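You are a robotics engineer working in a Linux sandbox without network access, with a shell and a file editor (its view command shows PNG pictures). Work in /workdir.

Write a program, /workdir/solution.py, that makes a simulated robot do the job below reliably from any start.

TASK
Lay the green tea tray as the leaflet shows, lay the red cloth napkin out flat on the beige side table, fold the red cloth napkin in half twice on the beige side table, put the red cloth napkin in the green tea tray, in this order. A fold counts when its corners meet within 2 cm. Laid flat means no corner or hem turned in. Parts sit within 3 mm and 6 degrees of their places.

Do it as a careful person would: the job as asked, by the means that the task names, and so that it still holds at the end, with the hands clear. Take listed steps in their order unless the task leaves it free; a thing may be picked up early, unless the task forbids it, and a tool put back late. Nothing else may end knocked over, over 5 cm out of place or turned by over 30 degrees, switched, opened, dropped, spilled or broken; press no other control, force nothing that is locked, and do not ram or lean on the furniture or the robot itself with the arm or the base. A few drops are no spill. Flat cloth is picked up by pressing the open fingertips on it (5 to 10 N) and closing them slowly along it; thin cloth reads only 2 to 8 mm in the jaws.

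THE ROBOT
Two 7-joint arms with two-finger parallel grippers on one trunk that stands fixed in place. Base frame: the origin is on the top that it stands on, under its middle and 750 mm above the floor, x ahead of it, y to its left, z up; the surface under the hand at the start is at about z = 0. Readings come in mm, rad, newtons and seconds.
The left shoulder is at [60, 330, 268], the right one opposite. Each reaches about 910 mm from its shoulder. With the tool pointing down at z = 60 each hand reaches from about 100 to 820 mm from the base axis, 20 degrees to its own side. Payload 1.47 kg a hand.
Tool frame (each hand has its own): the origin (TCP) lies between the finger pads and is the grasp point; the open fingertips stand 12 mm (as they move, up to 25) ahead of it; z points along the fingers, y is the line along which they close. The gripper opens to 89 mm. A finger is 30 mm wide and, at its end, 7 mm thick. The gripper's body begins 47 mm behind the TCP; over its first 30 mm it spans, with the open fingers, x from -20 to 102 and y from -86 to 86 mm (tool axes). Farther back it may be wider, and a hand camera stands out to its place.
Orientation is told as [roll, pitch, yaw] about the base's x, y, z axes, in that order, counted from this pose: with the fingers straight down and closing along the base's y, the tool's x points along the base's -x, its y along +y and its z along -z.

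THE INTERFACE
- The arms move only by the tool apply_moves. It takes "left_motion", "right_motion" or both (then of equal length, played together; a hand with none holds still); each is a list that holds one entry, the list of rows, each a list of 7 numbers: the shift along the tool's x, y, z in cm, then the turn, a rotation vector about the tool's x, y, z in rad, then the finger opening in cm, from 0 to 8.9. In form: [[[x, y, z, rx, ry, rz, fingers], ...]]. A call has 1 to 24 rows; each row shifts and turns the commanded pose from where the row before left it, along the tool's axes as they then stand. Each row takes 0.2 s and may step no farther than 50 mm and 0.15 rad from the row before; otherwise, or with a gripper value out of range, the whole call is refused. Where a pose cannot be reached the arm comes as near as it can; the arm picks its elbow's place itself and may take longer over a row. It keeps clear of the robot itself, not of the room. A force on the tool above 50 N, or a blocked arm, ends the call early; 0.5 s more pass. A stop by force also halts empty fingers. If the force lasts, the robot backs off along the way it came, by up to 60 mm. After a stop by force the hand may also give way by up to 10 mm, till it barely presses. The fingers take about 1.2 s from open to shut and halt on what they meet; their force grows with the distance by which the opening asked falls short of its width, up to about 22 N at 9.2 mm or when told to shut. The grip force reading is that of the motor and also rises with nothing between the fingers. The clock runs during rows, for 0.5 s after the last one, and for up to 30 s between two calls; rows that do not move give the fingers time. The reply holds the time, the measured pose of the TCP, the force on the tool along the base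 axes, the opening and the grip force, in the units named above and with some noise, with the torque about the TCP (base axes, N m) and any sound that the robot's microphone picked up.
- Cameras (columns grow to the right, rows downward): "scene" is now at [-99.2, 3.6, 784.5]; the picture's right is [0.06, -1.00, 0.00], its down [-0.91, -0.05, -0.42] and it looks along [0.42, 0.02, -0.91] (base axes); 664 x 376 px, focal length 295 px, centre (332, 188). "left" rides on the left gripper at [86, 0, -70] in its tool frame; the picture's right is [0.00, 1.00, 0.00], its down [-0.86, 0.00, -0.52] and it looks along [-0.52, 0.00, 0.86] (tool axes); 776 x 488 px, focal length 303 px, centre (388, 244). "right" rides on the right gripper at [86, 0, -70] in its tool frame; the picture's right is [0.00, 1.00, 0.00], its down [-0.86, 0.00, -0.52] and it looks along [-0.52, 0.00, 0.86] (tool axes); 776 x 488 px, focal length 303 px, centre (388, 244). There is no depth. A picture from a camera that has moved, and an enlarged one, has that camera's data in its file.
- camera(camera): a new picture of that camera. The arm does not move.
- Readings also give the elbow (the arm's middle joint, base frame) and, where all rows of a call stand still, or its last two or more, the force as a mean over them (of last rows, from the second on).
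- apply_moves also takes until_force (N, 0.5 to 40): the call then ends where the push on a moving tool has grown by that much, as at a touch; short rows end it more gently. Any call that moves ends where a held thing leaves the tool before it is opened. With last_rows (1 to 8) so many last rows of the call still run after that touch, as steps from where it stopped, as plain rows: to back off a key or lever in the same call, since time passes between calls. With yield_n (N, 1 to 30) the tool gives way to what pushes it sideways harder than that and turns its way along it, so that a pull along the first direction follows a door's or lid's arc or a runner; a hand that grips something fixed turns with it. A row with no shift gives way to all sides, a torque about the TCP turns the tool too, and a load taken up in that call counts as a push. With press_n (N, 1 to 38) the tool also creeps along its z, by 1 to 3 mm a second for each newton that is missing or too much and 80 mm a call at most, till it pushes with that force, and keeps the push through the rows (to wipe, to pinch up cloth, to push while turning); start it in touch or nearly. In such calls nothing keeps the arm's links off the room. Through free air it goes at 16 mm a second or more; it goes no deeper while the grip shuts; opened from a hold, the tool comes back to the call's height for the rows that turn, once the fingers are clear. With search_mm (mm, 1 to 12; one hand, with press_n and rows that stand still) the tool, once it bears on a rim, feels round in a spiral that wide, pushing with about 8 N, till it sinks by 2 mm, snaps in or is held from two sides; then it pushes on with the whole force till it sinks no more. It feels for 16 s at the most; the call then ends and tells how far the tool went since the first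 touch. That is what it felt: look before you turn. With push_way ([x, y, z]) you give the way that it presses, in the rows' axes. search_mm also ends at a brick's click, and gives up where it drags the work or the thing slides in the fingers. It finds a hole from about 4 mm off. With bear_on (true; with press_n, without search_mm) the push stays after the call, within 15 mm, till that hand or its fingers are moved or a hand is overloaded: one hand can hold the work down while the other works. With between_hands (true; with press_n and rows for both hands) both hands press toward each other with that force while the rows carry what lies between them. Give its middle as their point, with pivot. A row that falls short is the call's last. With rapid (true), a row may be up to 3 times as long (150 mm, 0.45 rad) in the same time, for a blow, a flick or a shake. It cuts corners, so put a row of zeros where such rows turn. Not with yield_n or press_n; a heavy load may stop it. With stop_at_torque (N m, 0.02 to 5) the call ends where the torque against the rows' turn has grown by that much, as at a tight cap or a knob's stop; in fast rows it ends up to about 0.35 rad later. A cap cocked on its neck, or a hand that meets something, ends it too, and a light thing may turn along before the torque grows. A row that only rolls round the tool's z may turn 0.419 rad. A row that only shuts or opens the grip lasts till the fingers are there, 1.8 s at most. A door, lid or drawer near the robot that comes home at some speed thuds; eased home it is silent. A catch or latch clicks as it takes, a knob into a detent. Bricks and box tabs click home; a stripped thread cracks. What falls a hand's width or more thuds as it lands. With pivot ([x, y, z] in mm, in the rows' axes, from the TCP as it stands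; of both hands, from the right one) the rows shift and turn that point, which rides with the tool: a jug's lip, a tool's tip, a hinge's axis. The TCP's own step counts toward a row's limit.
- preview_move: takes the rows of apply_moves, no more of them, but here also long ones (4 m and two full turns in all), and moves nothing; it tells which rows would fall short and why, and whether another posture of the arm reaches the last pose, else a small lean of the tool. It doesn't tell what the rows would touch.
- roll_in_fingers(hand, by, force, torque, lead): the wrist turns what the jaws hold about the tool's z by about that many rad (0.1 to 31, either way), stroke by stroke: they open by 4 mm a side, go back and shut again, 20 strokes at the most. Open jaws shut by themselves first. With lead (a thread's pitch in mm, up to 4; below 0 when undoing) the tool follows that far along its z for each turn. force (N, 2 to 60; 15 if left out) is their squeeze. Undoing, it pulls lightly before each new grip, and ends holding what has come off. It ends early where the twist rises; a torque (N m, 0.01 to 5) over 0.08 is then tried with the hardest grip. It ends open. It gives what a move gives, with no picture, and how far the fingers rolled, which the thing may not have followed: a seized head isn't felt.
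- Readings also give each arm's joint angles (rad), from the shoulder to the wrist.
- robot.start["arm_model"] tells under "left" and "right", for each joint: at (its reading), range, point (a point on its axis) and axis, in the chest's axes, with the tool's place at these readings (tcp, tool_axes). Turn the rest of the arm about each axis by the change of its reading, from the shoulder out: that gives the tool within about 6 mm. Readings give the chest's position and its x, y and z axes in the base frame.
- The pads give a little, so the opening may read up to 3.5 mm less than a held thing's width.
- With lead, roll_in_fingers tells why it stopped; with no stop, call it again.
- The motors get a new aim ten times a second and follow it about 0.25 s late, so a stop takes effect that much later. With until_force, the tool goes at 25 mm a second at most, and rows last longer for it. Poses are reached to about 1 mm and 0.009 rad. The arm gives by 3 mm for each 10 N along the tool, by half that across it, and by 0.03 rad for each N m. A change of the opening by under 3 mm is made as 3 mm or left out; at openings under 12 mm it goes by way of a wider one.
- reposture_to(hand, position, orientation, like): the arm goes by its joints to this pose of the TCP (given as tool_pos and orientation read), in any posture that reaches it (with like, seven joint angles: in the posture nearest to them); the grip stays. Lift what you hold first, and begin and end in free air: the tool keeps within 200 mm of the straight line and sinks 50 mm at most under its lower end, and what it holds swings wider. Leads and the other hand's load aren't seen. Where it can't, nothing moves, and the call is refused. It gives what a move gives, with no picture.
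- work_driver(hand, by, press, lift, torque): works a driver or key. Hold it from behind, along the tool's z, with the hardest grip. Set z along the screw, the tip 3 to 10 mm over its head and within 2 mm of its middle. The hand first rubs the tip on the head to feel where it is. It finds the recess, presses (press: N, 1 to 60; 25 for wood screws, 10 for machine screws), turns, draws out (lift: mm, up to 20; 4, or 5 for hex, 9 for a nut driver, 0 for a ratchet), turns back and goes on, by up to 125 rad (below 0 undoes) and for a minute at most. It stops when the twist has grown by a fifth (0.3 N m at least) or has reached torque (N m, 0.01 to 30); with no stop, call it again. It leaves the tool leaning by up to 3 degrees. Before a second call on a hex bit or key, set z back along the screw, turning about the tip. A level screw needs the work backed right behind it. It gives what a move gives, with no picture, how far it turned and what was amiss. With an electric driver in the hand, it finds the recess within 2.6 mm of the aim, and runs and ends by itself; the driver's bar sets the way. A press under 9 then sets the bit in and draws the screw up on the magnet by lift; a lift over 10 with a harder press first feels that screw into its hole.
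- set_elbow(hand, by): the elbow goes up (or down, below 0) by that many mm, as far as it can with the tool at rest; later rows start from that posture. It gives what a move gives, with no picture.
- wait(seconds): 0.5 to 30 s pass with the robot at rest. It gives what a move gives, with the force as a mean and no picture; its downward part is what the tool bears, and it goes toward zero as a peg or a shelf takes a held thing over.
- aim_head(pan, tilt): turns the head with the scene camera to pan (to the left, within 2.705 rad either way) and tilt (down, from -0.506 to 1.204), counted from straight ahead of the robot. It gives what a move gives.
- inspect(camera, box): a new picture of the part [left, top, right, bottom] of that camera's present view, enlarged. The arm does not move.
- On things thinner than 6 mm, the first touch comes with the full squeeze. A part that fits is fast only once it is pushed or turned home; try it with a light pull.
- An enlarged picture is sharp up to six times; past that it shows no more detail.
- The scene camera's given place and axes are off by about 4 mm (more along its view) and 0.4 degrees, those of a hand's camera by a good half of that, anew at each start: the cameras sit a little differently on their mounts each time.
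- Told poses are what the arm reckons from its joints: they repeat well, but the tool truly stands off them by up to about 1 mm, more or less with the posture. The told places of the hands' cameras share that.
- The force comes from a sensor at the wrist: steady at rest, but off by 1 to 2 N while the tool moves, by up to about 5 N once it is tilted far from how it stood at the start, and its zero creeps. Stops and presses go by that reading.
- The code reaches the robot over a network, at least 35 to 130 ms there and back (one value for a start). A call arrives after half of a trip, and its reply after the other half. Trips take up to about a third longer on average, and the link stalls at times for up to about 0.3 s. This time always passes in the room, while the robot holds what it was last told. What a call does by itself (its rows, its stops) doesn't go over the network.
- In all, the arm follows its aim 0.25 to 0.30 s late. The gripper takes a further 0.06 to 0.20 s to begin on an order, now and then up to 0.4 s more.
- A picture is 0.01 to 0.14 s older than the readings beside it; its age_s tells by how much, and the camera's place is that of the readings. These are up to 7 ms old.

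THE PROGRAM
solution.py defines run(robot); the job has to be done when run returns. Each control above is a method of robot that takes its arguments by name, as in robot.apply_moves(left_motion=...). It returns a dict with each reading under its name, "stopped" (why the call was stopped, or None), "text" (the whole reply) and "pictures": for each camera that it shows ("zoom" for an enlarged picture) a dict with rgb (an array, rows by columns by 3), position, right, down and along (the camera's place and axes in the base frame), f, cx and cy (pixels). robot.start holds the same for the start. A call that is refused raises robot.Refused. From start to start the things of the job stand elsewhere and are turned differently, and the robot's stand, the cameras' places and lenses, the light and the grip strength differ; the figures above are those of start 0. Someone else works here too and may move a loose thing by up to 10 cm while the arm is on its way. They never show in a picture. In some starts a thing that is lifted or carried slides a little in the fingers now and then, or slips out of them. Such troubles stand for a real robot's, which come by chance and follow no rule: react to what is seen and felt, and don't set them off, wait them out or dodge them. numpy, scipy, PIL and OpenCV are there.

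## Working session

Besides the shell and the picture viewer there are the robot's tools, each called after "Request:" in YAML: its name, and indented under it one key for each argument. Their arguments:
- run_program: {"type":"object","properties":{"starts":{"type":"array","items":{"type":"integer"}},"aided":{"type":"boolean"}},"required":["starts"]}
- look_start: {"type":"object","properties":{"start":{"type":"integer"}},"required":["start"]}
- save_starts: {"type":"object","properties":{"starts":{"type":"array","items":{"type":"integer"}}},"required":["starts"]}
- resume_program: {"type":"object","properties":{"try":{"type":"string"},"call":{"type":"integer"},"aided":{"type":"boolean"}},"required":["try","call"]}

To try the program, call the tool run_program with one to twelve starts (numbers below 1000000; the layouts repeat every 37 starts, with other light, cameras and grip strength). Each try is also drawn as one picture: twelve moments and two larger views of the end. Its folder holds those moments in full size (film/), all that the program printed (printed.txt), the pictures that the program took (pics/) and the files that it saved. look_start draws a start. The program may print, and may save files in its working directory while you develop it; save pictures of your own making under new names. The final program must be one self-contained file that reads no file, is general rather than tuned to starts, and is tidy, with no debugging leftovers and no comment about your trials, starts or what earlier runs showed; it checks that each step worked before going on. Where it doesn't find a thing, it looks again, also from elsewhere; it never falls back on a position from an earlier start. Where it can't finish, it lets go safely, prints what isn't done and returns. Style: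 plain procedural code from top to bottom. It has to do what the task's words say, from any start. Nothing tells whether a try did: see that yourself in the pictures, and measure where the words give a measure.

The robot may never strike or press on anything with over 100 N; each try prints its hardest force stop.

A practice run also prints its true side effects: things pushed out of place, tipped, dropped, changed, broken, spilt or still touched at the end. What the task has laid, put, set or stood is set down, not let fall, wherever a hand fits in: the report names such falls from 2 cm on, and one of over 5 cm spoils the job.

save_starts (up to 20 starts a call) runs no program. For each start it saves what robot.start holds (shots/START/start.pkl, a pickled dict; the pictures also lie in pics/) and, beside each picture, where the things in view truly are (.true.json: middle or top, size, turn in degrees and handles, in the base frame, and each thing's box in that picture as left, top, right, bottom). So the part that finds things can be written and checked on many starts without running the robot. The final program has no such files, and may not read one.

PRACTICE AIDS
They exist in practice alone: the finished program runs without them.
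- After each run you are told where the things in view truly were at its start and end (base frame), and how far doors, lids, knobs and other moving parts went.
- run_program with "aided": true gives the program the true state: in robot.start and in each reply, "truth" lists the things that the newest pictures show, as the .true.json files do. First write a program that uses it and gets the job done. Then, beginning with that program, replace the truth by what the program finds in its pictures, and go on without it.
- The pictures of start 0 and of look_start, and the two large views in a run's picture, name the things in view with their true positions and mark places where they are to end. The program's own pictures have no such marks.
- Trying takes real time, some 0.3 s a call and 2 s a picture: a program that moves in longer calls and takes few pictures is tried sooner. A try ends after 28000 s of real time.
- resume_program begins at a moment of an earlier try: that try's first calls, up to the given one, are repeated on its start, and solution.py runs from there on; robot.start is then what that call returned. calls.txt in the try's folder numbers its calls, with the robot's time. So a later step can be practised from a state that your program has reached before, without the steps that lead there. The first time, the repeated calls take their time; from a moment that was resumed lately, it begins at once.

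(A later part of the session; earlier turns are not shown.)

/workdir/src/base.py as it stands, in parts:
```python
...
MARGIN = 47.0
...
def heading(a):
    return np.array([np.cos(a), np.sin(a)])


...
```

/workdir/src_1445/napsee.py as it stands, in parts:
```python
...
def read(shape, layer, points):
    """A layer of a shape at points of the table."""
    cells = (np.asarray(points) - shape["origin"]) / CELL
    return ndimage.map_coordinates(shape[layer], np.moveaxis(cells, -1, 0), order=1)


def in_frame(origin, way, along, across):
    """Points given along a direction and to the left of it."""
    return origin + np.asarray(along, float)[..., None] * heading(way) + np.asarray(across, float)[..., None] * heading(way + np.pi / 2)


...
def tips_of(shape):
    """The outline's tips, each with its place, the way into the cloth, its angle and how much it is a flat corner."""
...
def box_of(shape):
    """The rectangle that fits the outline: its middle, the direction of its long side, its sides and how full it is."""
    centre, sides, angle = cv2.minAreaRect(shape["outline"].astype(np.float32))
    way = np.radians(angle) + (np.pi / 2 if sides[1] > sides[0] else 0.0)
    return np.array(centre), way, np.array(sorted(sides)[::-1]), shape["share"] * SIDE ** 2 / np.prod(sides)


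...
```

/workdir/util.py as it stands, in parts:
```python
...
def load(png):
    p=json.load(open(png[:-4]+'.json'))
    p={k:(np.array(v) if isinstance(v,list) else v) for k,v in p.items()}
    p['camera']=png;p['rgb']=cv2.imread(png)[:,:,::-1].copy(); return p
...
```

```bash
cd /workdir && cp -r src src_1530 && cat >> src/napsee.py <<'EOF'


def rim_along(shape, points, way):
    """How far the cloth reaches from each of some points in a direction."""
    steps = np.arange(0.0, 200.0, 0.5)
    return 0.5 * read(shape, "patch", np.asarray(points)[:, None] + steps[:, None] * heading(way)).sum(1)


def top_corner(shape, corner, ways):
    """Where the uppermost layer's corner lies, by its two hem stripes, near a corner whose sides face two ways."""
    lines = []
    for out, other in (ways, ways[::-1]):
        shifts, run, turns = np.arange(-30.0, 12.0, 0.5), np.arange(-32.0, 33.0, 2.0), np.arange(-0.24, 0.25, 0.02)
        start = corner - MARGIN * heading(out) - 50 * heading(other)
        score = np.array([read(shape, "stripes", in_frame(start, out + t, shifts[:, None], run)).mean(1) for t in turns])
        t, s = np.unravel_index(ndimage.gaussian_filter(score, (1, 2)).argmax(), score.shape)
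        normal = heading(out + turns[t])
        lines.append([*normal, start @ normal + shifts[s] + MARGIN])
    lines = np.array(lines)
    return np.linalg.solve(lines[:, :2], lines[:, 2])
EOF
cat > t40.py <<'EOF'
from util import *
import itertools
for f in sorted(glob.glob('runs/07[0-9]_*/*_view.pkl')):
    q=pickle.load(open(f,'rb')); sh=q['shape']
    if not (0.23<sh['share']<0.3): continue
    sh={**sh,'patch':sh['patch'].astype('f'),'stripes':sh['stripes'].astype('f')}
    m,line,sides,full=box_of(sh)
    if sides[0]>190 or full<0.84: continue
    t=[t for t in q['truth'] or [] if 'napkin' in t['name']]
    if not t: continue
    c=np.array(t[0]['own_corners']); gap=max(np.linalg.norm(a-b) for a,b in itertools.combinations(c,2))
    d=c[:,:2].mean(0)-m
    ways=sorted([line+k*np.pi/2 for k in range(4)],key=lambda w:-(heading(w)@d))[:2]
    ways.sort(key=lambda w:abs(np.cos(w)))  # open end first
    a,b=map(heading,ways)
    ua=rim_along(sh,[m+k*b for k in (30,45,60)],ways[0]); ub=rim_along(sh,[m+k*a for k in (30,45,60)],ways[1])
    corner=m+ua.max()*a+ub.max()*b
    top=top_corner(sh,corner,ways)
    La=rim_along(sh,[top-k*b-20*a for k in (15,25,35)],ways[0]+np.pi).mean()+20; Lb=rim_along(sh,[top-k*a-20*b for k in (15,25,35)],ways[1]+np.pi).mean()+20
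    print(f.split('/')[1][:3],f.split('start')[1][:7],'gap %2d'%gap,sides.round(),round(full,2),'lag',np.array([(corner-top)@a,(corner-top)@b]).round(),'L',round(La),round(Lb),' true-corner',[(int((p[:2]-corner)@a),int((p[:2]-corner)@b),int(p[2])) for p in c])
EOF
python3 t40.py
```

```text
070 0/0804_ gap 36 [172. 168.] 0.88 lag [11. -1.] L 156 162  true-corner [(-7, -34, 3), (-28, -17, 1), (-13, 1, 1), (-12, -35, 1)]
070 1/0918_ gap 55 [182. 156.] 0.91 lag [23.  3.] L 160 152  true-corner [(-46, -1, 1), (-31, -6, 6), (0, -33, 2), (-38, -13, 2)]
070 14/0697 gap 50 [187. 166.] 0.9 lag [31. -3.] L 157 168  true-corner [(-41, -14, 1), (-50, -9, 1), (-35, 1, 1), (-4, -29, 1)]
070 6/0866_ gap 33 [167. 159.] 0.9 lag [11.  1.] L 154 155  true-corner [(-18, -4, 2), (-27, -4, 1), (-14, -1, 4), (0, -23, 1)]
071 1/0872_ gap 31 [162. 159.] 0.96 lag [22.  6.] L 142 149  true-corner [(2, -4, 1), (-21, -23, 3), (-20, -19, 4), (-1, -11, 1)]
072 1/0867_ gap 17 [162. 159.] 0.96 lag [ 7. -3.] L 151 164  true-corner [(3, -11, 1), (-9, -3, 1), (-6, -8, 5), (0, -18, 1)]
073 14/0667 gap 13 [159. 156.] 0.98 lag [7. 1.] L 150 155  true-corner [(1, -12, 1), (4, -8, 2), (-4, -1, 3), (-6, -1, 5)]
074 1/0869_ gap 17 [161. 158.] 0.97 lag [ 8. -2.] L 150 164  true-corner [(3, -11, 1), (-9, -3, 1), (-6, -8, 5), (0, -18, 1)]
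074 1/0918_ gap  9 [159. 158.] 0.97 lag [-1.  4.] L 162 155  true-corner [(-5, 3, 5), (-3, -5, 6), (-5, -4, 7), (-4, -2, 5)]
075 14/0668 gap 13 [159. 157.] 0.97 lag [7. 1.] L 150 155  true-corner [(3, -12, 1), (6, -8, 2), (-2, -1, 3), (-4, -1, 5)]
075 14/0710 gap 13 [159. 157.] 0.96 lag [10.  2.] L 150 154  true-corner [(-6, -11, 1), (-3, -7, 2), (-12, -2, 3), (-16, -3, 5)]
076 22/0799 gap 11 [162. 160.] 0.97 lag [6. 4.] L 153 156  true-corner [(0, -4, 8), (-3, -13, 1), (-3, -8, 1), (-3, -5, 2)]
076 22/0834 gap 10 [163. 161.] 0.96 lag [7. 4.] L 153 156  true-corner [(-1, -5, 7), (-2, -13, 1), (-4, -9, 1), (-3, -6, 2)]
076 22/0863 gap 11 [161. 161.] 0.97 lag [6. 5.] L 153 156  true-corner [(-1, -5, 7), (-2, -14, 1), (-3, -9, 1), (-2, -6, 2)]
076 22/0892 gap 10 [161. 161.] 0.97 lag [6. 5.] L 153 156  true-corner [(0, -5, 7), (-1, -13, 1), (-2, -9, 1), (-2, -6, 2)]
076 22/0924 gap 11 [161. 160.] 0.97 lag [4. 6.] L 153 155  true-corner [(0, -5, 10), (0, -12, 1), (-1, -8, 2), (-2, -5, 2)]
076 22/0955 gap 11 [161. 160.] 0.97 lag [5. 6.] L 154 154  true-corner [(0, -5, 10), (-2, -12, 1), (-2, -8, 2), (-3, -5, 2)]
076 22/0987 gap 10 [161. 159.] 0.97 lag [5. 6.] L 154 154  true-corner [(0, -5, 9), (0, -11, 1), (0, -7, 2), (-1, -5, 2)]
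076 22/1013 gap 11 [161. 161.] 0.96 lag [6. 6.] L 153 154  true-corner [(0, -5, 10), (-1, -12, 1), (-1, -8, 2), (-2, -5, 2)]
076 22/1045 gap 11 [161. 160.] 0.97 lag [6. 5.] L 154 154  true-corner [(0, -4, 10), (-2, -10, 1), (-2, -7, 2), (-3, -4, 2)]
076 22/1077 gap 11 [161. 160.] 0.97 lag [7. 5.] L 153 155  true-corner [(0, -5, 10), (-1, -11, 1), (-1, -7, 2), (-2, -5, 2)]
076 22/1102 gap 10 [161. 160.] 0.97 lag [5. 6.] L 154 155  true-corner [(0, -5, 9), (0, -11, 1), (0, -8, 2), (-2, -5, 2)]
076 22/1128 gap 11 [161. 161.] 0.97 lag [6. 5.] L 153 155  true-corner [(0, -5, 10), (0, -11, 1), (0, -7, 2), (-1, -5, 2)]
076 22/1156 gap 11 [162. 161.] 0.96 lag [6. 6.] L 153 155  true-corner [(0, -5, 10), (-1, -12, 1), (0, -8, 2), (-1, -5, 2)]
076 22/1189 gap 11 [162. 161.] 0.97 lag [6. 5.] L 153 155  true-corner [(0, -5, 10), (0, -11, 1), (-1, -8, 2), (-1, -5, 2)]
076 24/0829 gap 17 [164. 159.] 0.95 lag [ 3. -1.] L 155 166  true-corner [(-5, -11, 1), (0, -5, 1), (-1, -2, 5), (-9, -17, 1)]
076 24/0865 gap 17 [165. 158.] 0.94 lag [ 3. -1.] L 155 165  true-corner [(-5, -11, 1), (0, -5, 1), (-1, -2, 5), (-9, -17, 1)]
076 24/0891 gap 14 [164. 158.] 0.96 lag [ 3. -1.] L 153 166  true-corner [(-5, -10, 1), (0, -5, 1), (-2, -3, 5), (-9, -15, 1)]
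076 24/0918 gap 15 [163. 158.] 0.95 lag [ 3. -1.] L 154 165  true-corner [(-5, -10, 1), (0, -4, 1), (-1, -2, 5), (-8, -15, 1)]
076 24/0945 gap 15 [164. 157.] 0.95 lag [ 4. -1.] L 154 164  true-corner [(-6, -9, 1), (0, -4, 1), (-2, -2, 5), (-10, -15, 1)]
076 24/0975 gap 13 [162. 158.] 0.95 lag [ 2. -0.] L 153 162  true-corner [(-5, -7, 1), (0, -4, 1), (-1, -3, 4), (-9, -12, 1)]
076 24/1002 gap 13 [162. 158.] 0.95 lag [ 3. -1.] L 154 162  true-corner [(-6, -7, 1), (0, -4, 1), (-2, -1, 4), (-10, -12, 1)]
076 24/1029 gap 13 [162. 156.] 0.97 lag [2. 0.] L 155 162  true-corner [(-5, -7, 1), (0, -5, 1), (-1, -3, 4), (-9, -12, 1)]
076 24/1058 gap 13 [162. 156.] 0.96 lag [ 3. -0.] L 154 162  true-corner [(-6, -7, 1), (0, -5, 1), (-1, -3, 4), (-10, -12, 1)]
076 24/1085 gap 13 [162. 158.] 0.95 lag [ 3. -0.] L 155 162  true-corner [(-6, -7, 1), (0, -4, 1), (-2, -2, 4), (-10, -12, 1)]
076 24/1116 gap 13 [160. 158.] 0.96 lag [ 3. -1.] L 154 162  true-corner [(-6, -6, 1), (0, -3, 1), (-1, -2, 4), (-10, -11, 1)]
076 24/1141 gap 13 [162. 156.] 0.96 lag [ 4. -2.] L 154 162  true-corner [(-6, -6, 1), (0, -3, 1), (-1, -1, 4), (-10, -11, 1)]
076 26/0725 gap 21 [161. 161.] 0.97 lag [4. 4.] L 156 152  true-corner [(-1, 1, 2), (-23, -1, 1), (-21, -1, 2), (-3, -9, 1)]
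076 28/0962 gap 17 [160. 159.] 0.97 lag [3. 3.] L 156 157  true-corner [(0, 0, 1), (-16, -8, 1), (-12, -6, 2), (-1, 0, 1)]
076 28/0996 gap 18 [162. 159.] 0.96 lag [4. 3.] L 156 156  true-corner [(0, 1, 1), (-16, -7, 1), (-12, -5, 2), (-1, 0, 1)]
076 28/1029 gap 17 [162. 159.] 0.96 lag [3. 4.] L 155 155  true-corner [(0, 0, 1), (-16, -7, 1), (-12, -6, 2), (0, 0, 1)]
076 28/1059 gap 17 [159. 159.] 0.97 lag [4. 4.] L 155 155  true-corner [(0, -1, 1), (-15, -8, 1), (-11, -6, 2), (0, 0, 1)]
076 28/1092 gap 17 [159. 159.] 0.97 lag [4. 4.] L 156 155  true-corner [(0, 0, 1), (-15, -7, 1), (-11, -6, 2), (0, 0, 1)]
076 28/1121 gap 17 [160. 159.] 0.96 lag [3. 4.] L 156 155  true-corner [(0, 0, 1), (-15, -6, 1), (-11, -4, 2), (0, 1, 1)]
076 28/1150 gap 17 [159. 156.] 0.99 lag [3. 4.] L 155 154  true-corner [(1, 0, 1), (-14, -6, 1), (-10, -5, 2), (0, 0, 1)]
076 28/1184 gap 16 [160. 159.] 0.96 lag [3. 4.] L 156 154  true-corner [(0, -1, 1), (-15, -6, 1), (-11, -5, 2), (0, 0, 1)]
076 28/1220 gap 18 [160. 157.] 0.97 lag [3. 4.] L 157 153  true-corner [(1, 0, 1), (-15, -6, 1), (-11, -4, 2), (0, 1, 1)]
076 32/0711 gap 26 [163. 161.] 0.97 lag [10.  5.] L 154 153  true-corner [(-7, -4, 5), (0, -2, 3), (-6, 0, 2), (-18, -22, 2)]
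076 32/0750 gap 26 [163. 159.] 0.97 lag [9. 4.] L 153 155  true-corner [(-6, -4, 5), (0, -3, 2), (-6, 0, 1), (-17, -22, 2)]
076 32/0775 gap 26 [162. 161.] 0.97 lag [9. 5.] L 153 154  true-corner [(-7, -4, 5), (0, -2, 2), (-5, 0, 1), (-16, -22, 2)]
076 32/0799 gap 26 [163. 160.] 0.97 lag [8. 4.] L 154 154  true-corner [(-6, -5, 5), (0, -2, 2), (-5, 0, 1), (-17, -22, 2)]
076 32/0826 gap 26 [163. 160.] 0.96 lag [10.  4.] L 153 154  true-corner [(-6, -4, 5), (0, -2, 2), (-5, 0, 1), (-16, -22, 2)]
076 32/0853 gap 26 [163. 160.] 0.96 lag [9. 4.] L 153 154  true-corner [(-7, -4, 5), (0, -2, 1), (-5, 0, 1), (-17, -22, 2)]
076 32/0880 gap 26 [163. 160.] 0.96 lag [9. 4.] L 153 154  true-corner [(-7, -4, 5), (0, -3, 1), (-5, 0, 1), (-16, -22, 2)]
076 32/0907 gap 26 [163. 160.] 0.96 lag [10.  4.] L 153 154  true-corner [(-7, -4, 4), (0, -2, 1), (-6, 0, 1), (-18, -22, 2)]
076 32/0935 gap 26 [163. 161.] 0.96 lag [9. 5.] L 153 155  true-corner [(-6, -5, 4), (1, -4, 1), (-4, 0, 1), (-16, -23, 2)]
076 32/0962 gap 26 [163. 160.] 0.96 lag [10.  5.] L 153 154  true-corner [(-7, -5, 4), (0, -4, 1), (-5, 0, 1), (-17, -24, 2)]
076 32/0986 gap 26 [162. 161.] 0.96 lag [11.  5.] L 152 154  true-corner [(-8, -5, 4), (0, -3, 1), (-7, 0, 1), (-18, -24, 2)]
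076 32/1013 gap 26 [163. 161.] 0.96 lag [11.  4.] L 152 154  true-corner [(-8, -5, 4), (0, -3, 1), (-6, 0, 1), (-18, -23, 2)]
076 32/1039 gap 27 [162. 162.] 0.96 lag [10.  3.] L 153 156  true-corner [(-8, -5, 4), (0, -4, 1), (-5, 0, 1), (-17, -24, 2)]
076 32/1064 gap 26 [162. 162.] 0.96 lag [10.  5.] L 153 155  true-corner [(-8, -6, 4), (0, -4, 1), (-6, -1, 1), (-17, -23, 2)]
076 32/1090 gap 26 [162. 162.] 0.96 lag [10.  4.] L 153 156  true-corner [(-8, -6, 4), (0, -4, 1), (-6, -1, 1), (-17, -24, 2)]
076 32/1116 gap 27 [164. 162.] 0.95 lag [10.  4.] L 153 156  true-corner [(-8, -7, 4), (0, -5, 1), (-6, -2, 1), (-18, -25, 2)]
076 32/1142 gap 26 [163. 162.] 0.95 lag [10.  4.] L 153 156  true-corner [(-8, -8, 4), (0, -6, 1), (-5, -2, 1), (-17, -25, 2)]
076 32/1170 gap 26 [163. 160.] 0.94 lag [9. 5.] L 147 156  true-corner [(-6, -8, 4), (1, -6, 1), (-4, -3, 1), (-16, -26, 2)]
076 32/1196 gap 26 [163. 160.] 0.92 lag [11.  5.] L 133 155  true-corner [(-8, -8, 4), (0, -6, 1), (-5, -2, 1), (-17, -26, 2)]
076 32/1220 gap 25 [164. 161.] 0.94 lag [9. 7.] L 152 152  true-corner [(-5, -9, 5), (0, -2, 2), (-5, 0, 2), (-16, -22, 2)]
076 32/1249 gap 26 [162. 159.] 0.95 lag [9. 7.] L 154 151  true-corner [(-6, -9, 5), (1, -3, 1), (-5, 0, 1), (-17, -22, 2)]
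077 15/0901 gap 39 [162. 157.] 0.96 lag [ 1. -1.] L 155 161  true-corner [(-17, 1, 1), (-2, 1, 1), (-2, 2, 3), (-33, -20, 1)]
077 16/0855 gap 13 [162. 160.] 0.94 lag [ 1. -0.] L 155 159  true-corner [(-10, -5, 1), (-10, -7, 2), (-2, 1, 7), (-3, -1, 8)]
077 17/0792 gap 17 [165. 161.] 0.94 lag [11.  6.] L 148 158  true-corner [(-9, -5, 8), (-9, -11, 1), (0, -10, 1), (-11, 3, 3)]
077 17/0854 gap 41 [177. 168.] 0.87 lag [35.  5.] L 129 170  true-corner [(-33, 3, 8), (-3, -24, 5), (-1, -24, 6), (-12, -6, 5)]
077 21/0705 gap 32 [162. 161.] 0.95 lag [26.  1.] L 136 155  true-corner [(0, -3, 1), (-25, 1, 6), (-14, -1, 6), (4, -7, 1)]
077 21/0780 gap 34 [171. 158.] 0.98 lag [29.  4.] L 140 153  true-corner [(0, 0, 5), (-32, 1, 9), (-26, 1, 7), (1, -2, 5)]
077 22/0764 gap 23 [162. 157.] 0.97 lag [ 1. -5.] L 156 165  true-corner [(-3, -6, 1), (0, -8, 1), (-1, -3, 12), (-7, -23, 1)]
077 22/0831 gap 18 [164. 157.] 0.96 lag [1. 0.] L 156 165  true-corner [(0, -5, 5), (-1, 0, 5), (-4, 0, 12), (-2, -16, 5)]
077 33/0668 gap 16 [164. 161.] 0.96 lag [14.  3.] L 147 160  true-corner [(-7, -1, 8), (-6, -11, 1), (-11, -8, 1), (0, 0, 9)]
077 35/0888 gap 18 [162. 158.] 0.96 lag [13.  0.] L 145 158  true-corner [(0, -5, 17), (-10, -15, 12), (1, -10, 1), (-10, -2, 13)]
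077 35/0925 gap 18 [160. 158.] 0.98 lag [15.  0.] L 145 158  true-corner [(0, -6, 16), (-11, -17, 11), (1, -11, 1), (-11, -2, 12)]
077 7/0667_ gap 12 [162. 160.] 0.96 lag [7. 4.] L 154 154  true-corner [(-1, 2, 2), (-10, -3, 1), (-11, 3, 2), (0, -3, 1)]
```

```bash
cd /workdir && cat > t41.py <<'EOF'
from util import *
import re,sys
out=[]
for d in sorted(glob.glob(f'runs/{sys.argv[1]}_*')):
    log=open(d+'/log.txt').read().split('\n')
    views=[(int(f.split('/')[-1][:4]),f) for f in sorted(glob.glob(d+'/*_view.pkl'))]
    for l in log:
        if 'SPREAD_BY_HEM' not in l: continue
        t=int(l.split()[0]); pts=[np.array([float(a),float(b)]) for a,b in re.findall(r'\[ *(-?[\d.]+),? +(-?[\d.]+) *\]',l)]
        k=[i for i,v in enumerate(views) if v[0]<=t][-1]
        if k+1>=len(views): continue
        a,b=[pickle.load(open(views[j][1],'rb')) for j in (k,k+1)]
        ta,tb=[[x for x in q['truth'] if 'napkin' in x['name']][0] for q in (a,b)]
        ca,cb=np.array(ta['own_corners']),np.array(tb['own_corners'])
        sh=b['shape']; sh={**sh,'patch':sh['patch'].astype('f'),'stripes':sh['stripes'].astype('f')}
        tips=tips_of(sh)
        res=[]
        for p in pts:
            i=np.linalg.norm(ca[:,:2]-p,axis=1).argmin(); tp=min(tips,key=lambda x:np.linalg.norm(x['p']-cb[i,:2]))
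            res.append(f"c{i} at {np.sqrt(max(np.linalg.norm(ca[i,:2]-p)**2-28**2,0)):3.0f} -> {np.degrees(tp['angle']):3.0f} {tp['square']:.1f} z{cb[i,2]:2.0f}")
        out.append((np.linalg.norm(pts[0]-pts[1]),d.split('start')[1],t,ta['lies_open'],tb['lies_open'],res))
for o in sorted(out): print(round(o[0]),*o[1:])
EOF
python3 t41.py 077
```

```text
Traceback (most recent call last):
  File "/workdir/t41.py", line 21, in <module>
    out.append((np.linalg.norm(pts[0]-pts[1]),d.split('start')[1],t,ta['lies_open'],tb['lies_open'],res))
                                      ~~~^^^
IndexError: list index out of range
```

```bash
cd /workdir && wc -l src/*.py whole.py lib.py && cat build.sh && cat whole.py && cat src/base.py
```

```text
  205 src/arm.py
  236 src/base.py
  494 src/cloth.py
   82 src/dev.py
  213 src/fold.py
  140 src/napsee.py
  233 src/see.py
  331 src/tray.py
   13 whole.py
   40 lib.py
 1987 total
#!/bin/bash
cd /workdir; cat src/base.py src/see.py src/napsee.py src/arm.py src/tray.py src/cloth.py $(ls src/fold.py 2>/dev/null) src/dev.py lib.py ${1:-exp.py} > solution.py; python3 -m py_compile solution.py
LIMIT = 38


def run(robot):
    begin(robot)
    try:
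        lay_tray()
        note("TRAY DONE", round((time.time() - T0) / 60, 1))
        print("napkin", do_napkin())
    except Exception as e:
        import traceback
        print("FAILED", traceback.format_exc() if not isinstance(e, RuntimeError) else e)
    note("END", round((time.time() - T0) / 60, 1))
import itertools
import time

import cv2
import numpy as np
from scipy import ndimage
from scipy.optimize import least_squares
from scipy.spatial.transform import Rotation

HANDS = ("left", "right")
SHOULDER = {"left": np.array([60.0, 330.0]), "right": np.array([60.0, -330.0])}
DOWN = np.diag([-1.0, 1.0, -1.0])
OPEN = 89.0
PARTS = {
    "pot": {"rims": ((27.0, 48.0), (25.0, 48.0)), "height": 48.0, "width": 54.0, "tips": 20.0, "sink": 0.0, "seat": 0.0},
    "lid": {"rims": ((28.0, 9.0),), "height": 30.0, "width": 16.0, "tips": 16.0, "sink": 7.0, "on": "pot", "seat": 41.0},
    "holder": {"rims": ((30.0, 15.0), (22.5, 15.0)), "height": 15.0, "width": 60.0, "tips": 8.5, "sink": 0.0, "seat": 0.0},
    "beaker": {"rims": ((27.8, 76.0), (25.5, 76.0)), "height": 76.0, "width": 55.0, "tips": 50.0, "sink": 11.0, "on": "holder", "seat": 5.0},
}
RING = ((36.55, 0.0), (34.25, 0.0))
RING_PITCH = 78.9
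SPOKE = np.linspace(-6.0, 6.0, 97)
RING_AHEAD = 107.5
TRAY = (157.5, 125.0)
TRAY_FLOOR = 4.0
FOREARM = (78.0, 48.0)
SETTING = (("pot", 1), ("lid", 1), ("holder", 0), ("holder", 2), ("beaker", 0), ("beaker", 2))
HOVER = 140.0
REACH = 670.0
SIDE = 315.0
MARGIN = 47.0
CELL = 1.5
TIP = 24.0
PRESS = 7.0
# Ways of laying hanging cloth down: the distance before the end and the height of the fingertips.
HANG = ((470, 440), (430, 400), (130, 100), (35, 25), (0, 8))
SPREAD = ((370, 305), (355, 279), (290, 254), (190, 158), (60, 28), (0, 7))
BY_HEM = ((365, 298), (352, 274), (292, 249), (205, 153), (98, 38), (24, 26), (30, 8), (0, 8))
DIAGONAL = ((280, 245), (235, 205), (140, 110), (50, 26), (0, 7))
FOLD = ((250, 158), (235, 147), (150, 134), (95, 112), (45, 65), (15, 26), (0, 20))
# The way of the strip's end in the second fold: the distance from the fold, the height and the hand's tilt.
ARC = ((110, 50, 0.7), (60, 95, 0.2), (0, 120, -0.3), (-60, 85, -0.55), (-108, 40, -0.6))
# The way into the tray: the distance past its middle and the height of the fingertips.
INTO_TRAY = ((-150, 42), (-90, 42), (37, 24), (72, 12))
now = {"wood": {}, "mount": {}, "parts": [], "laid": [], "cloth": []}


def rot(v):
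    return Rotation.from_rotvec(v).as_matrix()


def rotvec(m):
    return Rotation.from_matrix(m).as_rotvec()


def wrap(a):
    return (a + np.pi) % (2 * np.pi) - np.pi


def unit(v):
    v = np.asarray(v, float)
    return v / (np.linalg.norm(v) + 1e-12)


def heading(a):
    return np.array([np.cos(a), np.sin(a)])


def at(xy, z):
    return np.array([xy[0], xy[1], z], float)


def pairs(items):
    return zip(items[:-1], items[1:])


def call(name, **args):
    reply = getattr(now["robot"], name)(**args)
    now["reply"] = {**now["reply"], **reply}
    return reply


def position(hand):
    return np.array(now["reply"][hand + "_tool_pos"], float)


def attitude(hand):
    return Rotation.from_euler("xyz", now["reply"][hand + "_orientation"]).as_matrix() @ DOWN


def width(hand):
    return now["reply"][hand + "_gripper_width"]


def force(hand):
    return np.array(now["reply"][hand + "_wrist_force"], float)


def azimuth(hand, p):
    d = np.asarray(p)[..., :2] - SHOULDER[hand]
    return np.arctan2(d[..., 1], d[..., 0])


def tool(yaw, lean=(0.0, 0.0)):
    """Tool axes for a hand that points down, turned by yaw, then leant by a level rotation vector."""
    return rot([lean[0], lean[1], 0.0]) @ rot([0.0, 0.0, yaw]) @ DOWN


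def lean_to(way, angle):
    """The lean that takes the wrist toward a direction."""
    return angle * heading(way + np.pi / 2)


def yaw_and_lean(hand):
    r = attitude(hand)
    axis = np.cross([0.0, 0.0, -1.0], r[:, 2])
    lean = unit(axis) * np.arccos(np.clip(-r[2, 2], -1, 1))
    level = rot(-lean) @ r
    return np.arctan2(-level[1, 0], -level[0, 0]), lean[:2]


def twist(hand, p, yaw):
    """How far the wrist is from its stop: both 0 and 2 pi are out of range."""
    return (azimuth(hand, p) - yaw) % (2 * np.pi)


def joints(hand):
    return np.array(now["reply"][hand + "_joint angles"], float)


def skeleton(hand, angles):
    """For given joint angles: a point on each joint's axis, the axes, and the tool's place and axes."""
    model = now["arm"][hand]
    turned, shift, points, axes = np.eye(3), np.zeros(3), [], []
    for point, axis, change in zip(model["point"], model["axis"], np.asarray(angles) - model["at"]):
        points.append(turned @ point + shift)
        axes.append(turned @ axis)
        turn = rot(unit(axes[-1]) * change)
        turned, shift = turn @ turned, turn @ (shift - points[-1]) + points[-1]
    return np.array(points) + now["chest"], np.array(axes), turned @ model["tcp"] + shift + now["chest"], turned @ model["tool_axes"]


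def plan(hand, stops):
    """Unwrapped states [x, y, z, yaw, lean x, lean y, opening], from the present one through the stops."""
    p = position(hand)
    yaw, lean = yaw_and_lean(hand)
    wrist = now["reply"][hand + "_joint angles"][6]
    w = np.pi + (wrist if hand == "right" else -wrist)
    yaw = azimuth(hand, p) - w + wrap(yaw - azimuth(hand, p) + w)
    states = [np.array([*p, yaw, *lean, now["grip"][hand]])]
    for stop in stops:
        s = states[-1].copy()
        s[:3] = stop.get("p", s[:3])
        if "yaw" in stop:
            s[3] = azimuth(hand, s) - twist(hand, s, stop["yaw"])
        s[3] += stop.get("turn", 0.0)
        s[4:6] = stop.get("lean", s[4:6])
        s[6] = stop.get("grip", s[6])
        states.append(s)
    return states


def rows_for(hand, states):
    rows = []
    for a, b in pairs(states):
        ra, rb = tool(a[3], a[4:6]), tool(b[3], b[4:6])
        rows.append([*(ra.T @ (b[:3] - a[:3]) / 10), *rotvec(ra.T @ rb), b[6] / 10])
    return [[float(v) for v in row] for row in rows]


def move(paths, step=45.0, **options):
    """Move one hand or both through lists of stops (dicts of p, yaw, lean, grip, step, rows)."""
    plans = {h: plan(h, stops) for h, stops in paths.items()}
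    tracks = {h: [plans[h][0]] for h in plans}
    for k in range(max(len(s) for s in paths.values())):
        count = 1
        for h, stops in paths.items():
            if k < len(stops):
                d = plans[h][k + 1] - plans[h][k]
                turn = np.hypot(d[3], np.linalg.norm(d[4:6]))
                count = max(count, np.linalg.norm(d[:3]) / stops[k].get("step", step), turn / 0.14, stops[k].get("rows", 1))
        count = int(np.ceil(count - 1e-6))
        for h in plans:
            a, b = plans[h][min(k, len(paths[h]))], plans[h][min(k + 1, len(paths[h]))]
            tracks[h] += [a + (b - a) * (i + 1) / count for i in range(count)]
    rows = {h: rows_for(h, tracks[h]) for h in plans}
    total = len(next(iter(rows.values())))
    for i in range(0, total, 24):
        reply = call("apply_moves", **{h + "_motion": [rows[h][i:i + 24]] for h in rows}, **options)
        for h in rows:
            now["grip"][h] = float(tracks[h][min(i + 24, total)][6])
        if reply["stopped"]:
            break
    return reply


def go(hand, step=45.0, options=None, **stop):
    return move({hand: [stop]}, step, **(options or {}))


def picture(camera):
    return as_mounted(camera, call("camera", camera=camera)["pictures"][camera])


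def as_mounted(camera, pic):
    return remounted({**pic, "camera": camera}, now["mount"].get(camera, np.zeros(6)))


def project(pic, points):
    d = np.asarray(points, float) - pic["position"]
    depth = np.maximum(d @ pic["along"], 1e-3)
    return np.stack([pic["cx"] + pic["f"] * (d @ pic["right"]) / depth, pic["cy"] + pic["f"] * (d @ pic["down"]) / depth], -1)


def rays(pic, pixels):
    pixels = np.asarray(pixels, float)
    u, v = (pixels[..., :1] - pic["cx"]) / pic["f"], (pixels[..., 1:] - pic["cy"]) / pic["f"]
    return u * pic["right"] + v * pic["down"] + pic["along"]


def on_plane(pic, pixels, z=0.0):
    d = rays(pic, pixels)
    return pic["position"] + d * ((z - pic["position"][2]) / d[..., 2:])


def zoom(camera, pic, points, margin=8):
    uv = project(pic, points)
    h, w = pic["rgb"].shape[:2]
    lo, hi = np.maximum(uv.min(0) - margin, 0), np.minimum(uv.max(0) + margin, [w, h])
    return as_mounted(camera, call("inspect", camera=camera, box=[int(v) for v in (*lo, *hi)])["pictures"]["zoom"])


def begin(robot):
    now.update(robot=robot, reply=robot.start, arm=robot.start["arm_model"], chest=np.array(robot.start["chest position"], float))
    now["grip"] = {h: OPEN if width(h) > 85 else (0.0 if robot.start[h + "_grip_force"] > 5 else width(h)) for h in HANDS}
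```

```bash
cd /workdir && cat src/fold.py
```

```text
# ---------------------------------------------------------------- folding the napkin and putting it in the tray

def strip_room(middle, along):
    """How far a strip that lies there is inside the space where it can be folded again and drawn away."""
    fin, wrist, far_end, far_wrist = (in_frame(middle, along, *uv) for uv in ((82, -72), (360, 0), (-SIDE / 2, 0), (-293, 0)))
    turn = 300 * (along - azimuth("right", fin) - 0.36)
    return np.min([slack("right", fin), slack("left", far_end), turn, now["table"][1][1] - 62 - wrist[..., 1], 712 - reach("left", far_wrist)], 0)


def closer_stripe(hand, stripe, inset, yaw, gap):
    """Hover over the end of a stripe and find it again from there; None if it has gone."""
    shape = hover(hand, stripe[0] + inset * heading(stripe[1]), yaw, gap)
    return None if shape is None else find_stripe(shape, *stripe, 12.0, 0.12)


def fold_once(shape):
    """Pinch up both ends of the middle stripe, let the halves hang side by side and lay them down.

    Returns whether the napkin lay so that it could be tried.
    """
    middle, line, _, _ = box_of(shape)
    sides, spots, holds = {"left": 1, "right": -1}, {}, {}
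    way = max((line % (np.pi / 2) - k * np.pi / 2 for k in (0, 1)), key=lambda w: min(line_room(middle, w, 0.0, 144.0), 5) - abs(w))
    stripes = {h: find_stripe(shape, in_frame(middle, way, 0.0, s * SIDE / 2), way - s * np.pi / 2) for h, s in sides.items()}
    if any(s is None for s in stripes.values()) or line_room(middle, way, 0.0, 144.0) < -5 or len(now["tried"]) > 2:
        return False
    note("FOLD1")
    now["tried"].append(middle)
    lane = find_lane(sides, 146.0, FOLD, 0.0, (0, 0.1, 0.2, 0.3, 0.4), (SIDE / 2, SIDE), lambda p, w: np.interp(strip_room(p, w + np.pi / 2), [-500, 0, 20], [-1000, 0, 10]))
    make_way(stripes["left"][0])
    for hand, side in sides.items():
        yaw = either_way(hand, stripes[hand][0], way + np.pi / 2, lane[1] - way, lane_ends(lane, side * 146.0))
        stripe = closer_stripe(hand, stripes[hand], 13.0, yaw, 38.0)
        if stripe is None:
            return True
        spots[hand], holds[hand] = stripe[0] + 13 * heading(stripe[1]) - 1.0 * heading(way), (side, yaw - way, 0.0)
    widths = pinch(spots, 38.0)
    if widths.min() < 1.35 or widths.max() > 6:
        unpinch(HANDS, 38.0)
        return True
    forget_napkin()
    middle, way, half = held_line(sides, lane)
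    if bear(holds, lifting(middle, way, half - 1, lane, half - 2)):
        half = stretch(320.0) / 2 - 3
        leaves("hang1", lane[1])
        if bear(holds, landing(lane, half)):
            leave(HANDS, lane[1])
            now["napkin"], now["folds"] = lane[0] - 65 * heading(lane[1]), [lane[1]]
            return True
    give_up_hold(HANDS)
    return True


def folded_once(shape):
    _, _, (length, breadth), full = box_of(shape)
    return len(now["folds"]) == 1 and 303 < length < 327 and 143 < breadth < 163 and full > 0.945


def tilted(tip, way, angle, gap):
    """A stop for a hand whose wrist leans toward a direction, given the place of the fingertip on that side."""
    lean = lean_to(way, angle)
    return {"p": tip + rot([*lean, 0.0]) @ at(-gap / 2 * heading(way), tips_ahead(gap)), "lean": lean, "grip": gap}


def straddle(edge, way, inset, tilt):
    """Pin the cloth inside an edge with one fingertip of the right hand, and close the other on it from outside."""
    def pinned(z, gap):
        return tilted(at(edge - inset * heading(way), z), way + np.pi, -tilt, gap)

    move({"right": [pinned(28.0, inset + 16)]})
    move({"right": [pinned(-3.0, inset + 16)]}, 3.0, until_force=3.0)
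    move({"right": [{"rows": 4}]}, press_n=5.0)
    z = position("right")[2] - pinned(0.0, inset + 16)["p"][2]
    move({"right": [dict(pinned(z, 14.0), rows=8)]}, press_n=5.0)
    move({"right": [pinned(position("right")[2] - pinned(0.0, 14.0)["p"][2], 6.0)]}, press_n=5.0)
    squeeze(["right"], press_n=5.0)
    note("straddle", width("right"), now["reply"]["right_grip_force"], "z", z, inset, tilt)
    return width("right")


def lift_fin(fin, along):
    """Take the standing ridge of the strip's spine with the right hand and raise it, so that the strip's end gapes."""
    lean = 0.14 if slack("right", fin) < 5 else 0.0
    above, down = (held_at(at(fin, z + 8 * lean), lean_to(along, -lean)) for z in (26.0, 5.8))
    move({"right": [above, dict(down, step=8), {"grip": 14.0, "rows": 3}]})
    squeeze(["right"])
    note("fin", width("right"), now["reply"]["right_grip_force"])
    if width("right") < 1.3:
        go("right", p=at(fin, 55.0), grip=38.0)
        straddle(in_frame(fin, along, 0.0, -7.0), along - np.pi / 2, 21.0, 0.04)
    if width("right") > 1.3:
        move({"right": [held_at(at(fin, 20.0), lean_to(along, -lean)), held_at(at(in_frame(fin, along, 0.0, 10.0), 46.0), lean_to(along, -0.4))]}, 12.0)
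    return width("right") > 1.3


def fold_again(strip):
    """Raise the strip's left end with the right hand, slide a finger of the left under it and turn it over to the other end.

    Returns whether the strip lay so that it could be tried.
    """
    middle, line, (length, breadth), _ = box_of(strip)
    along, end, spine = line % np.pi, length / 2 - 2, breadth / 2
    note("FOLD2", strip_room(middle, along))
    if strip_room(middle, along) < -25 or len(now["tried"]) > 3:
        return False
    now["tried"].append(middle)
    take_turn("right")
    post, corner = in_frame(middle, along, [end - 100, end - 25], [7 - spine, 20 - spine])
    seen = come_over("right", strip, post, np.clip(azimuth("right", post) + 0.45, along, along + 0.1), 30.0, corner)
    if seen is None:
        return True
    middle, fin = middle + seen - post, seen + 40 * heading(along)

    def scoop(u, v, z, angle, gap):
        return tilted(at(in_frame(middle, along, u, v), z), along, angle, gap)

    if lift_fin(fin, along):
        under = 58 - spine
        travel("left", at(in_frame(middle, along, end + 90, under), 150.0), along + np.pi / 2, grip=60.0)
        glide({"left": [scoop(end + 48, under, 38, 0.75, 60.0), scoop(end + 28, under, 7, 0.75, 60.0)]})
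        move({"left": [scoop(end - 14, under, 7, 0.75, 60.0)]}, 10.0)
        lowered = held_at(at(in_frame(fin, along, 0.0, 5.0), 18.0), lean_to(along, -0.3))
        move({"left": [scoop(end - 22, under + 15, 9, 0.75, 60.0), scoop(end - 27, 14, 17, 0.95, 44.0)], "right": [{}, lowered]}, 7.0)
        move({"left": [dict(scoop(end - 29, 14, 19, 1.0, 14.0), rows=5), scoop(end - 29, 14, 19, 1.0, 6.0)]})
        squeeze(["left"])
        note("scoop", width("left"), now["reply"]["left_grip_force"])
        film("scoop")
    go("right", grip=20.0, rows=2)
    move({"right": [{"p": position("right") + [0, 0, 30], "step": 12}, {"p": position("right") + at(-100 * heading(along), 110)}]})
    park("right")
    if 1.4 < width("left") < 7:
        arc = [scoop(u, 14 - 4 * (u < 0), z, angle, 0.0) for u, z, angle in ARC + ((19 - end, 17, -0.6),)]
        if glide({"left": arc}, 20.0):
            now.update(napkin=middle - 79 * heading(along), folds=[along - np.pi / 2, along], tried=[])
        go("left", grip=20.0, rows=2)
        off = position("left") - at(25 * heading(along), 0.0)
        move({"left": [{"p": off + [0, 0, 35], "step": 8}, {"p": off + [0, 0, 110], "lean": lean_to(along, -0.2)}]})
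        go("left", p=position("left") + [0, 60, 80], lean=(0.0, 0.0))
    elif position("left")[2] < 100:
        move({"left": [scoop(end - 27, 14, 12, 0.8, 50.0), scoop(end + 28, 14, 7, 0.75, 50.0), scoop(end + 48, 14, 60, 0.5, 50.0)]}, 12.0)
        go("left", p=at(position("left"), HOVER), lean=(0.0, 0.0))
    return True


def folded_twice(shape):
    _, _, sides, full = box_of(shape)
    return len(now["folds"]) == 2 and 144 < sides[1] and sides[0] < 168 and full > 0.925


def side_of(shape, way):
    """The middle of the folded napkin's side that faces about a direction, and the way that it faces."""
    middle, line, _, _ = box_of(shape)
    way = way + wrap(4 * (line - way)) / 4
    covered = read(shape, "patch", in_frame(middle, way, np.arange(0.0, 130.0, 0.5)[:, None], [-15, 0, 15]))
    return middle + 0.5 * covered.mean(1).sum() * heading(way), way


def draw_into_tray(shape):
    """Take the napkin at its last fold, turn it toward the tray and draw it, low, over the rim."""
    fold, inset, tilt = ((1, 24.0, 0.0), (1, 32.0, 0.03), (0, 22.0, 0.06), (1, 40.0, 0.0), (0, 26.0, 0.0))[len(now["tried"]) % 5]
    (edge, way), into = side_of(shape, now["folds"][fold]), now["row"][2] - np.pi / 2
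    now["tried"].append(edge)
    take_turn("right")
    yaw = min(way - np.pi / 2, azimuth("right", edge) - 0.32)
    edge = come_over("right", shape, edge, yaw, 38.0)
    if edge is None:
        return
    if straddle(edge, way, inset, tilt) > 1.3:
        film("held")
        keep(tag("held_r"), picture("right"))
        pivot = fingertips("right")[:2] - 95 * heading(way)
        course = [(in_frame(now["row"][:2], into, d, -139.0), into, 0.0, z) for d, z in INTO_TRAY if d > min((pivot - now["row"][:2]) @ heading(into) + 110, 30)]
        aim = into + wrap(np.arctan2(*(course[0][0] - pivot)[::-1]) - into)
        frames = [(pivot + 95 * heading(w), w, 0.0, 12.0) for w in np.linspace(way, aim, 2 + int(abs(aim - way) / 0.35))]
        frames.append((pivot + 100 * heading(aim), aim, 0.0, 32.0))
        holds = {"right": (0, yaw - way, 0.0)}
        if bear(holds, frames, 15.0):
            film("turned")
            bear(holds, course, 15.0)
        turned = yaw_and_lean("right")[0] - yaw + way
        now["napkin"], now["folds"] = position("right")[:2] - 70 * heading(turned), [w + turned - way for w in now["folds"]]
        way = turned
    leave(["right"], way, 22.0, 5.0)


def in_tray(shape):
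    return on_tray(shape["outline"], 2.0).all()


def do_napkin():
    """Look at the napkin and take the step that is due, until it lies folded in the tray."""
    now["napkin"] = np.mean(now["cloth"], 0) if now["cloth"] else work_spot()
    for hand in HANDS[::-1]:
        park(hand)
    call("aim_head", pan=0.0, tilt=1.1)
    now.update(leaflet=leaflet_corner(picture("scene")), cloth=[])
    forget_napkin()
    for _ in range(50):
        time_check()
        shape = view_napkin()
        if in_tray(shape):
            return folded_twice(shape)
        try:
            if folded_twice(shape):
                note("CARRY")
                draw_into_tray(shape)
            elif not ((folded_once(shape) and fold_again(shape)) or (lies_flat(shape) and fold_once(shape))):
                unfold(shape)
        except RuntimeError as trouble:
            print(trouble)
            let_everything_go()
    return False
```

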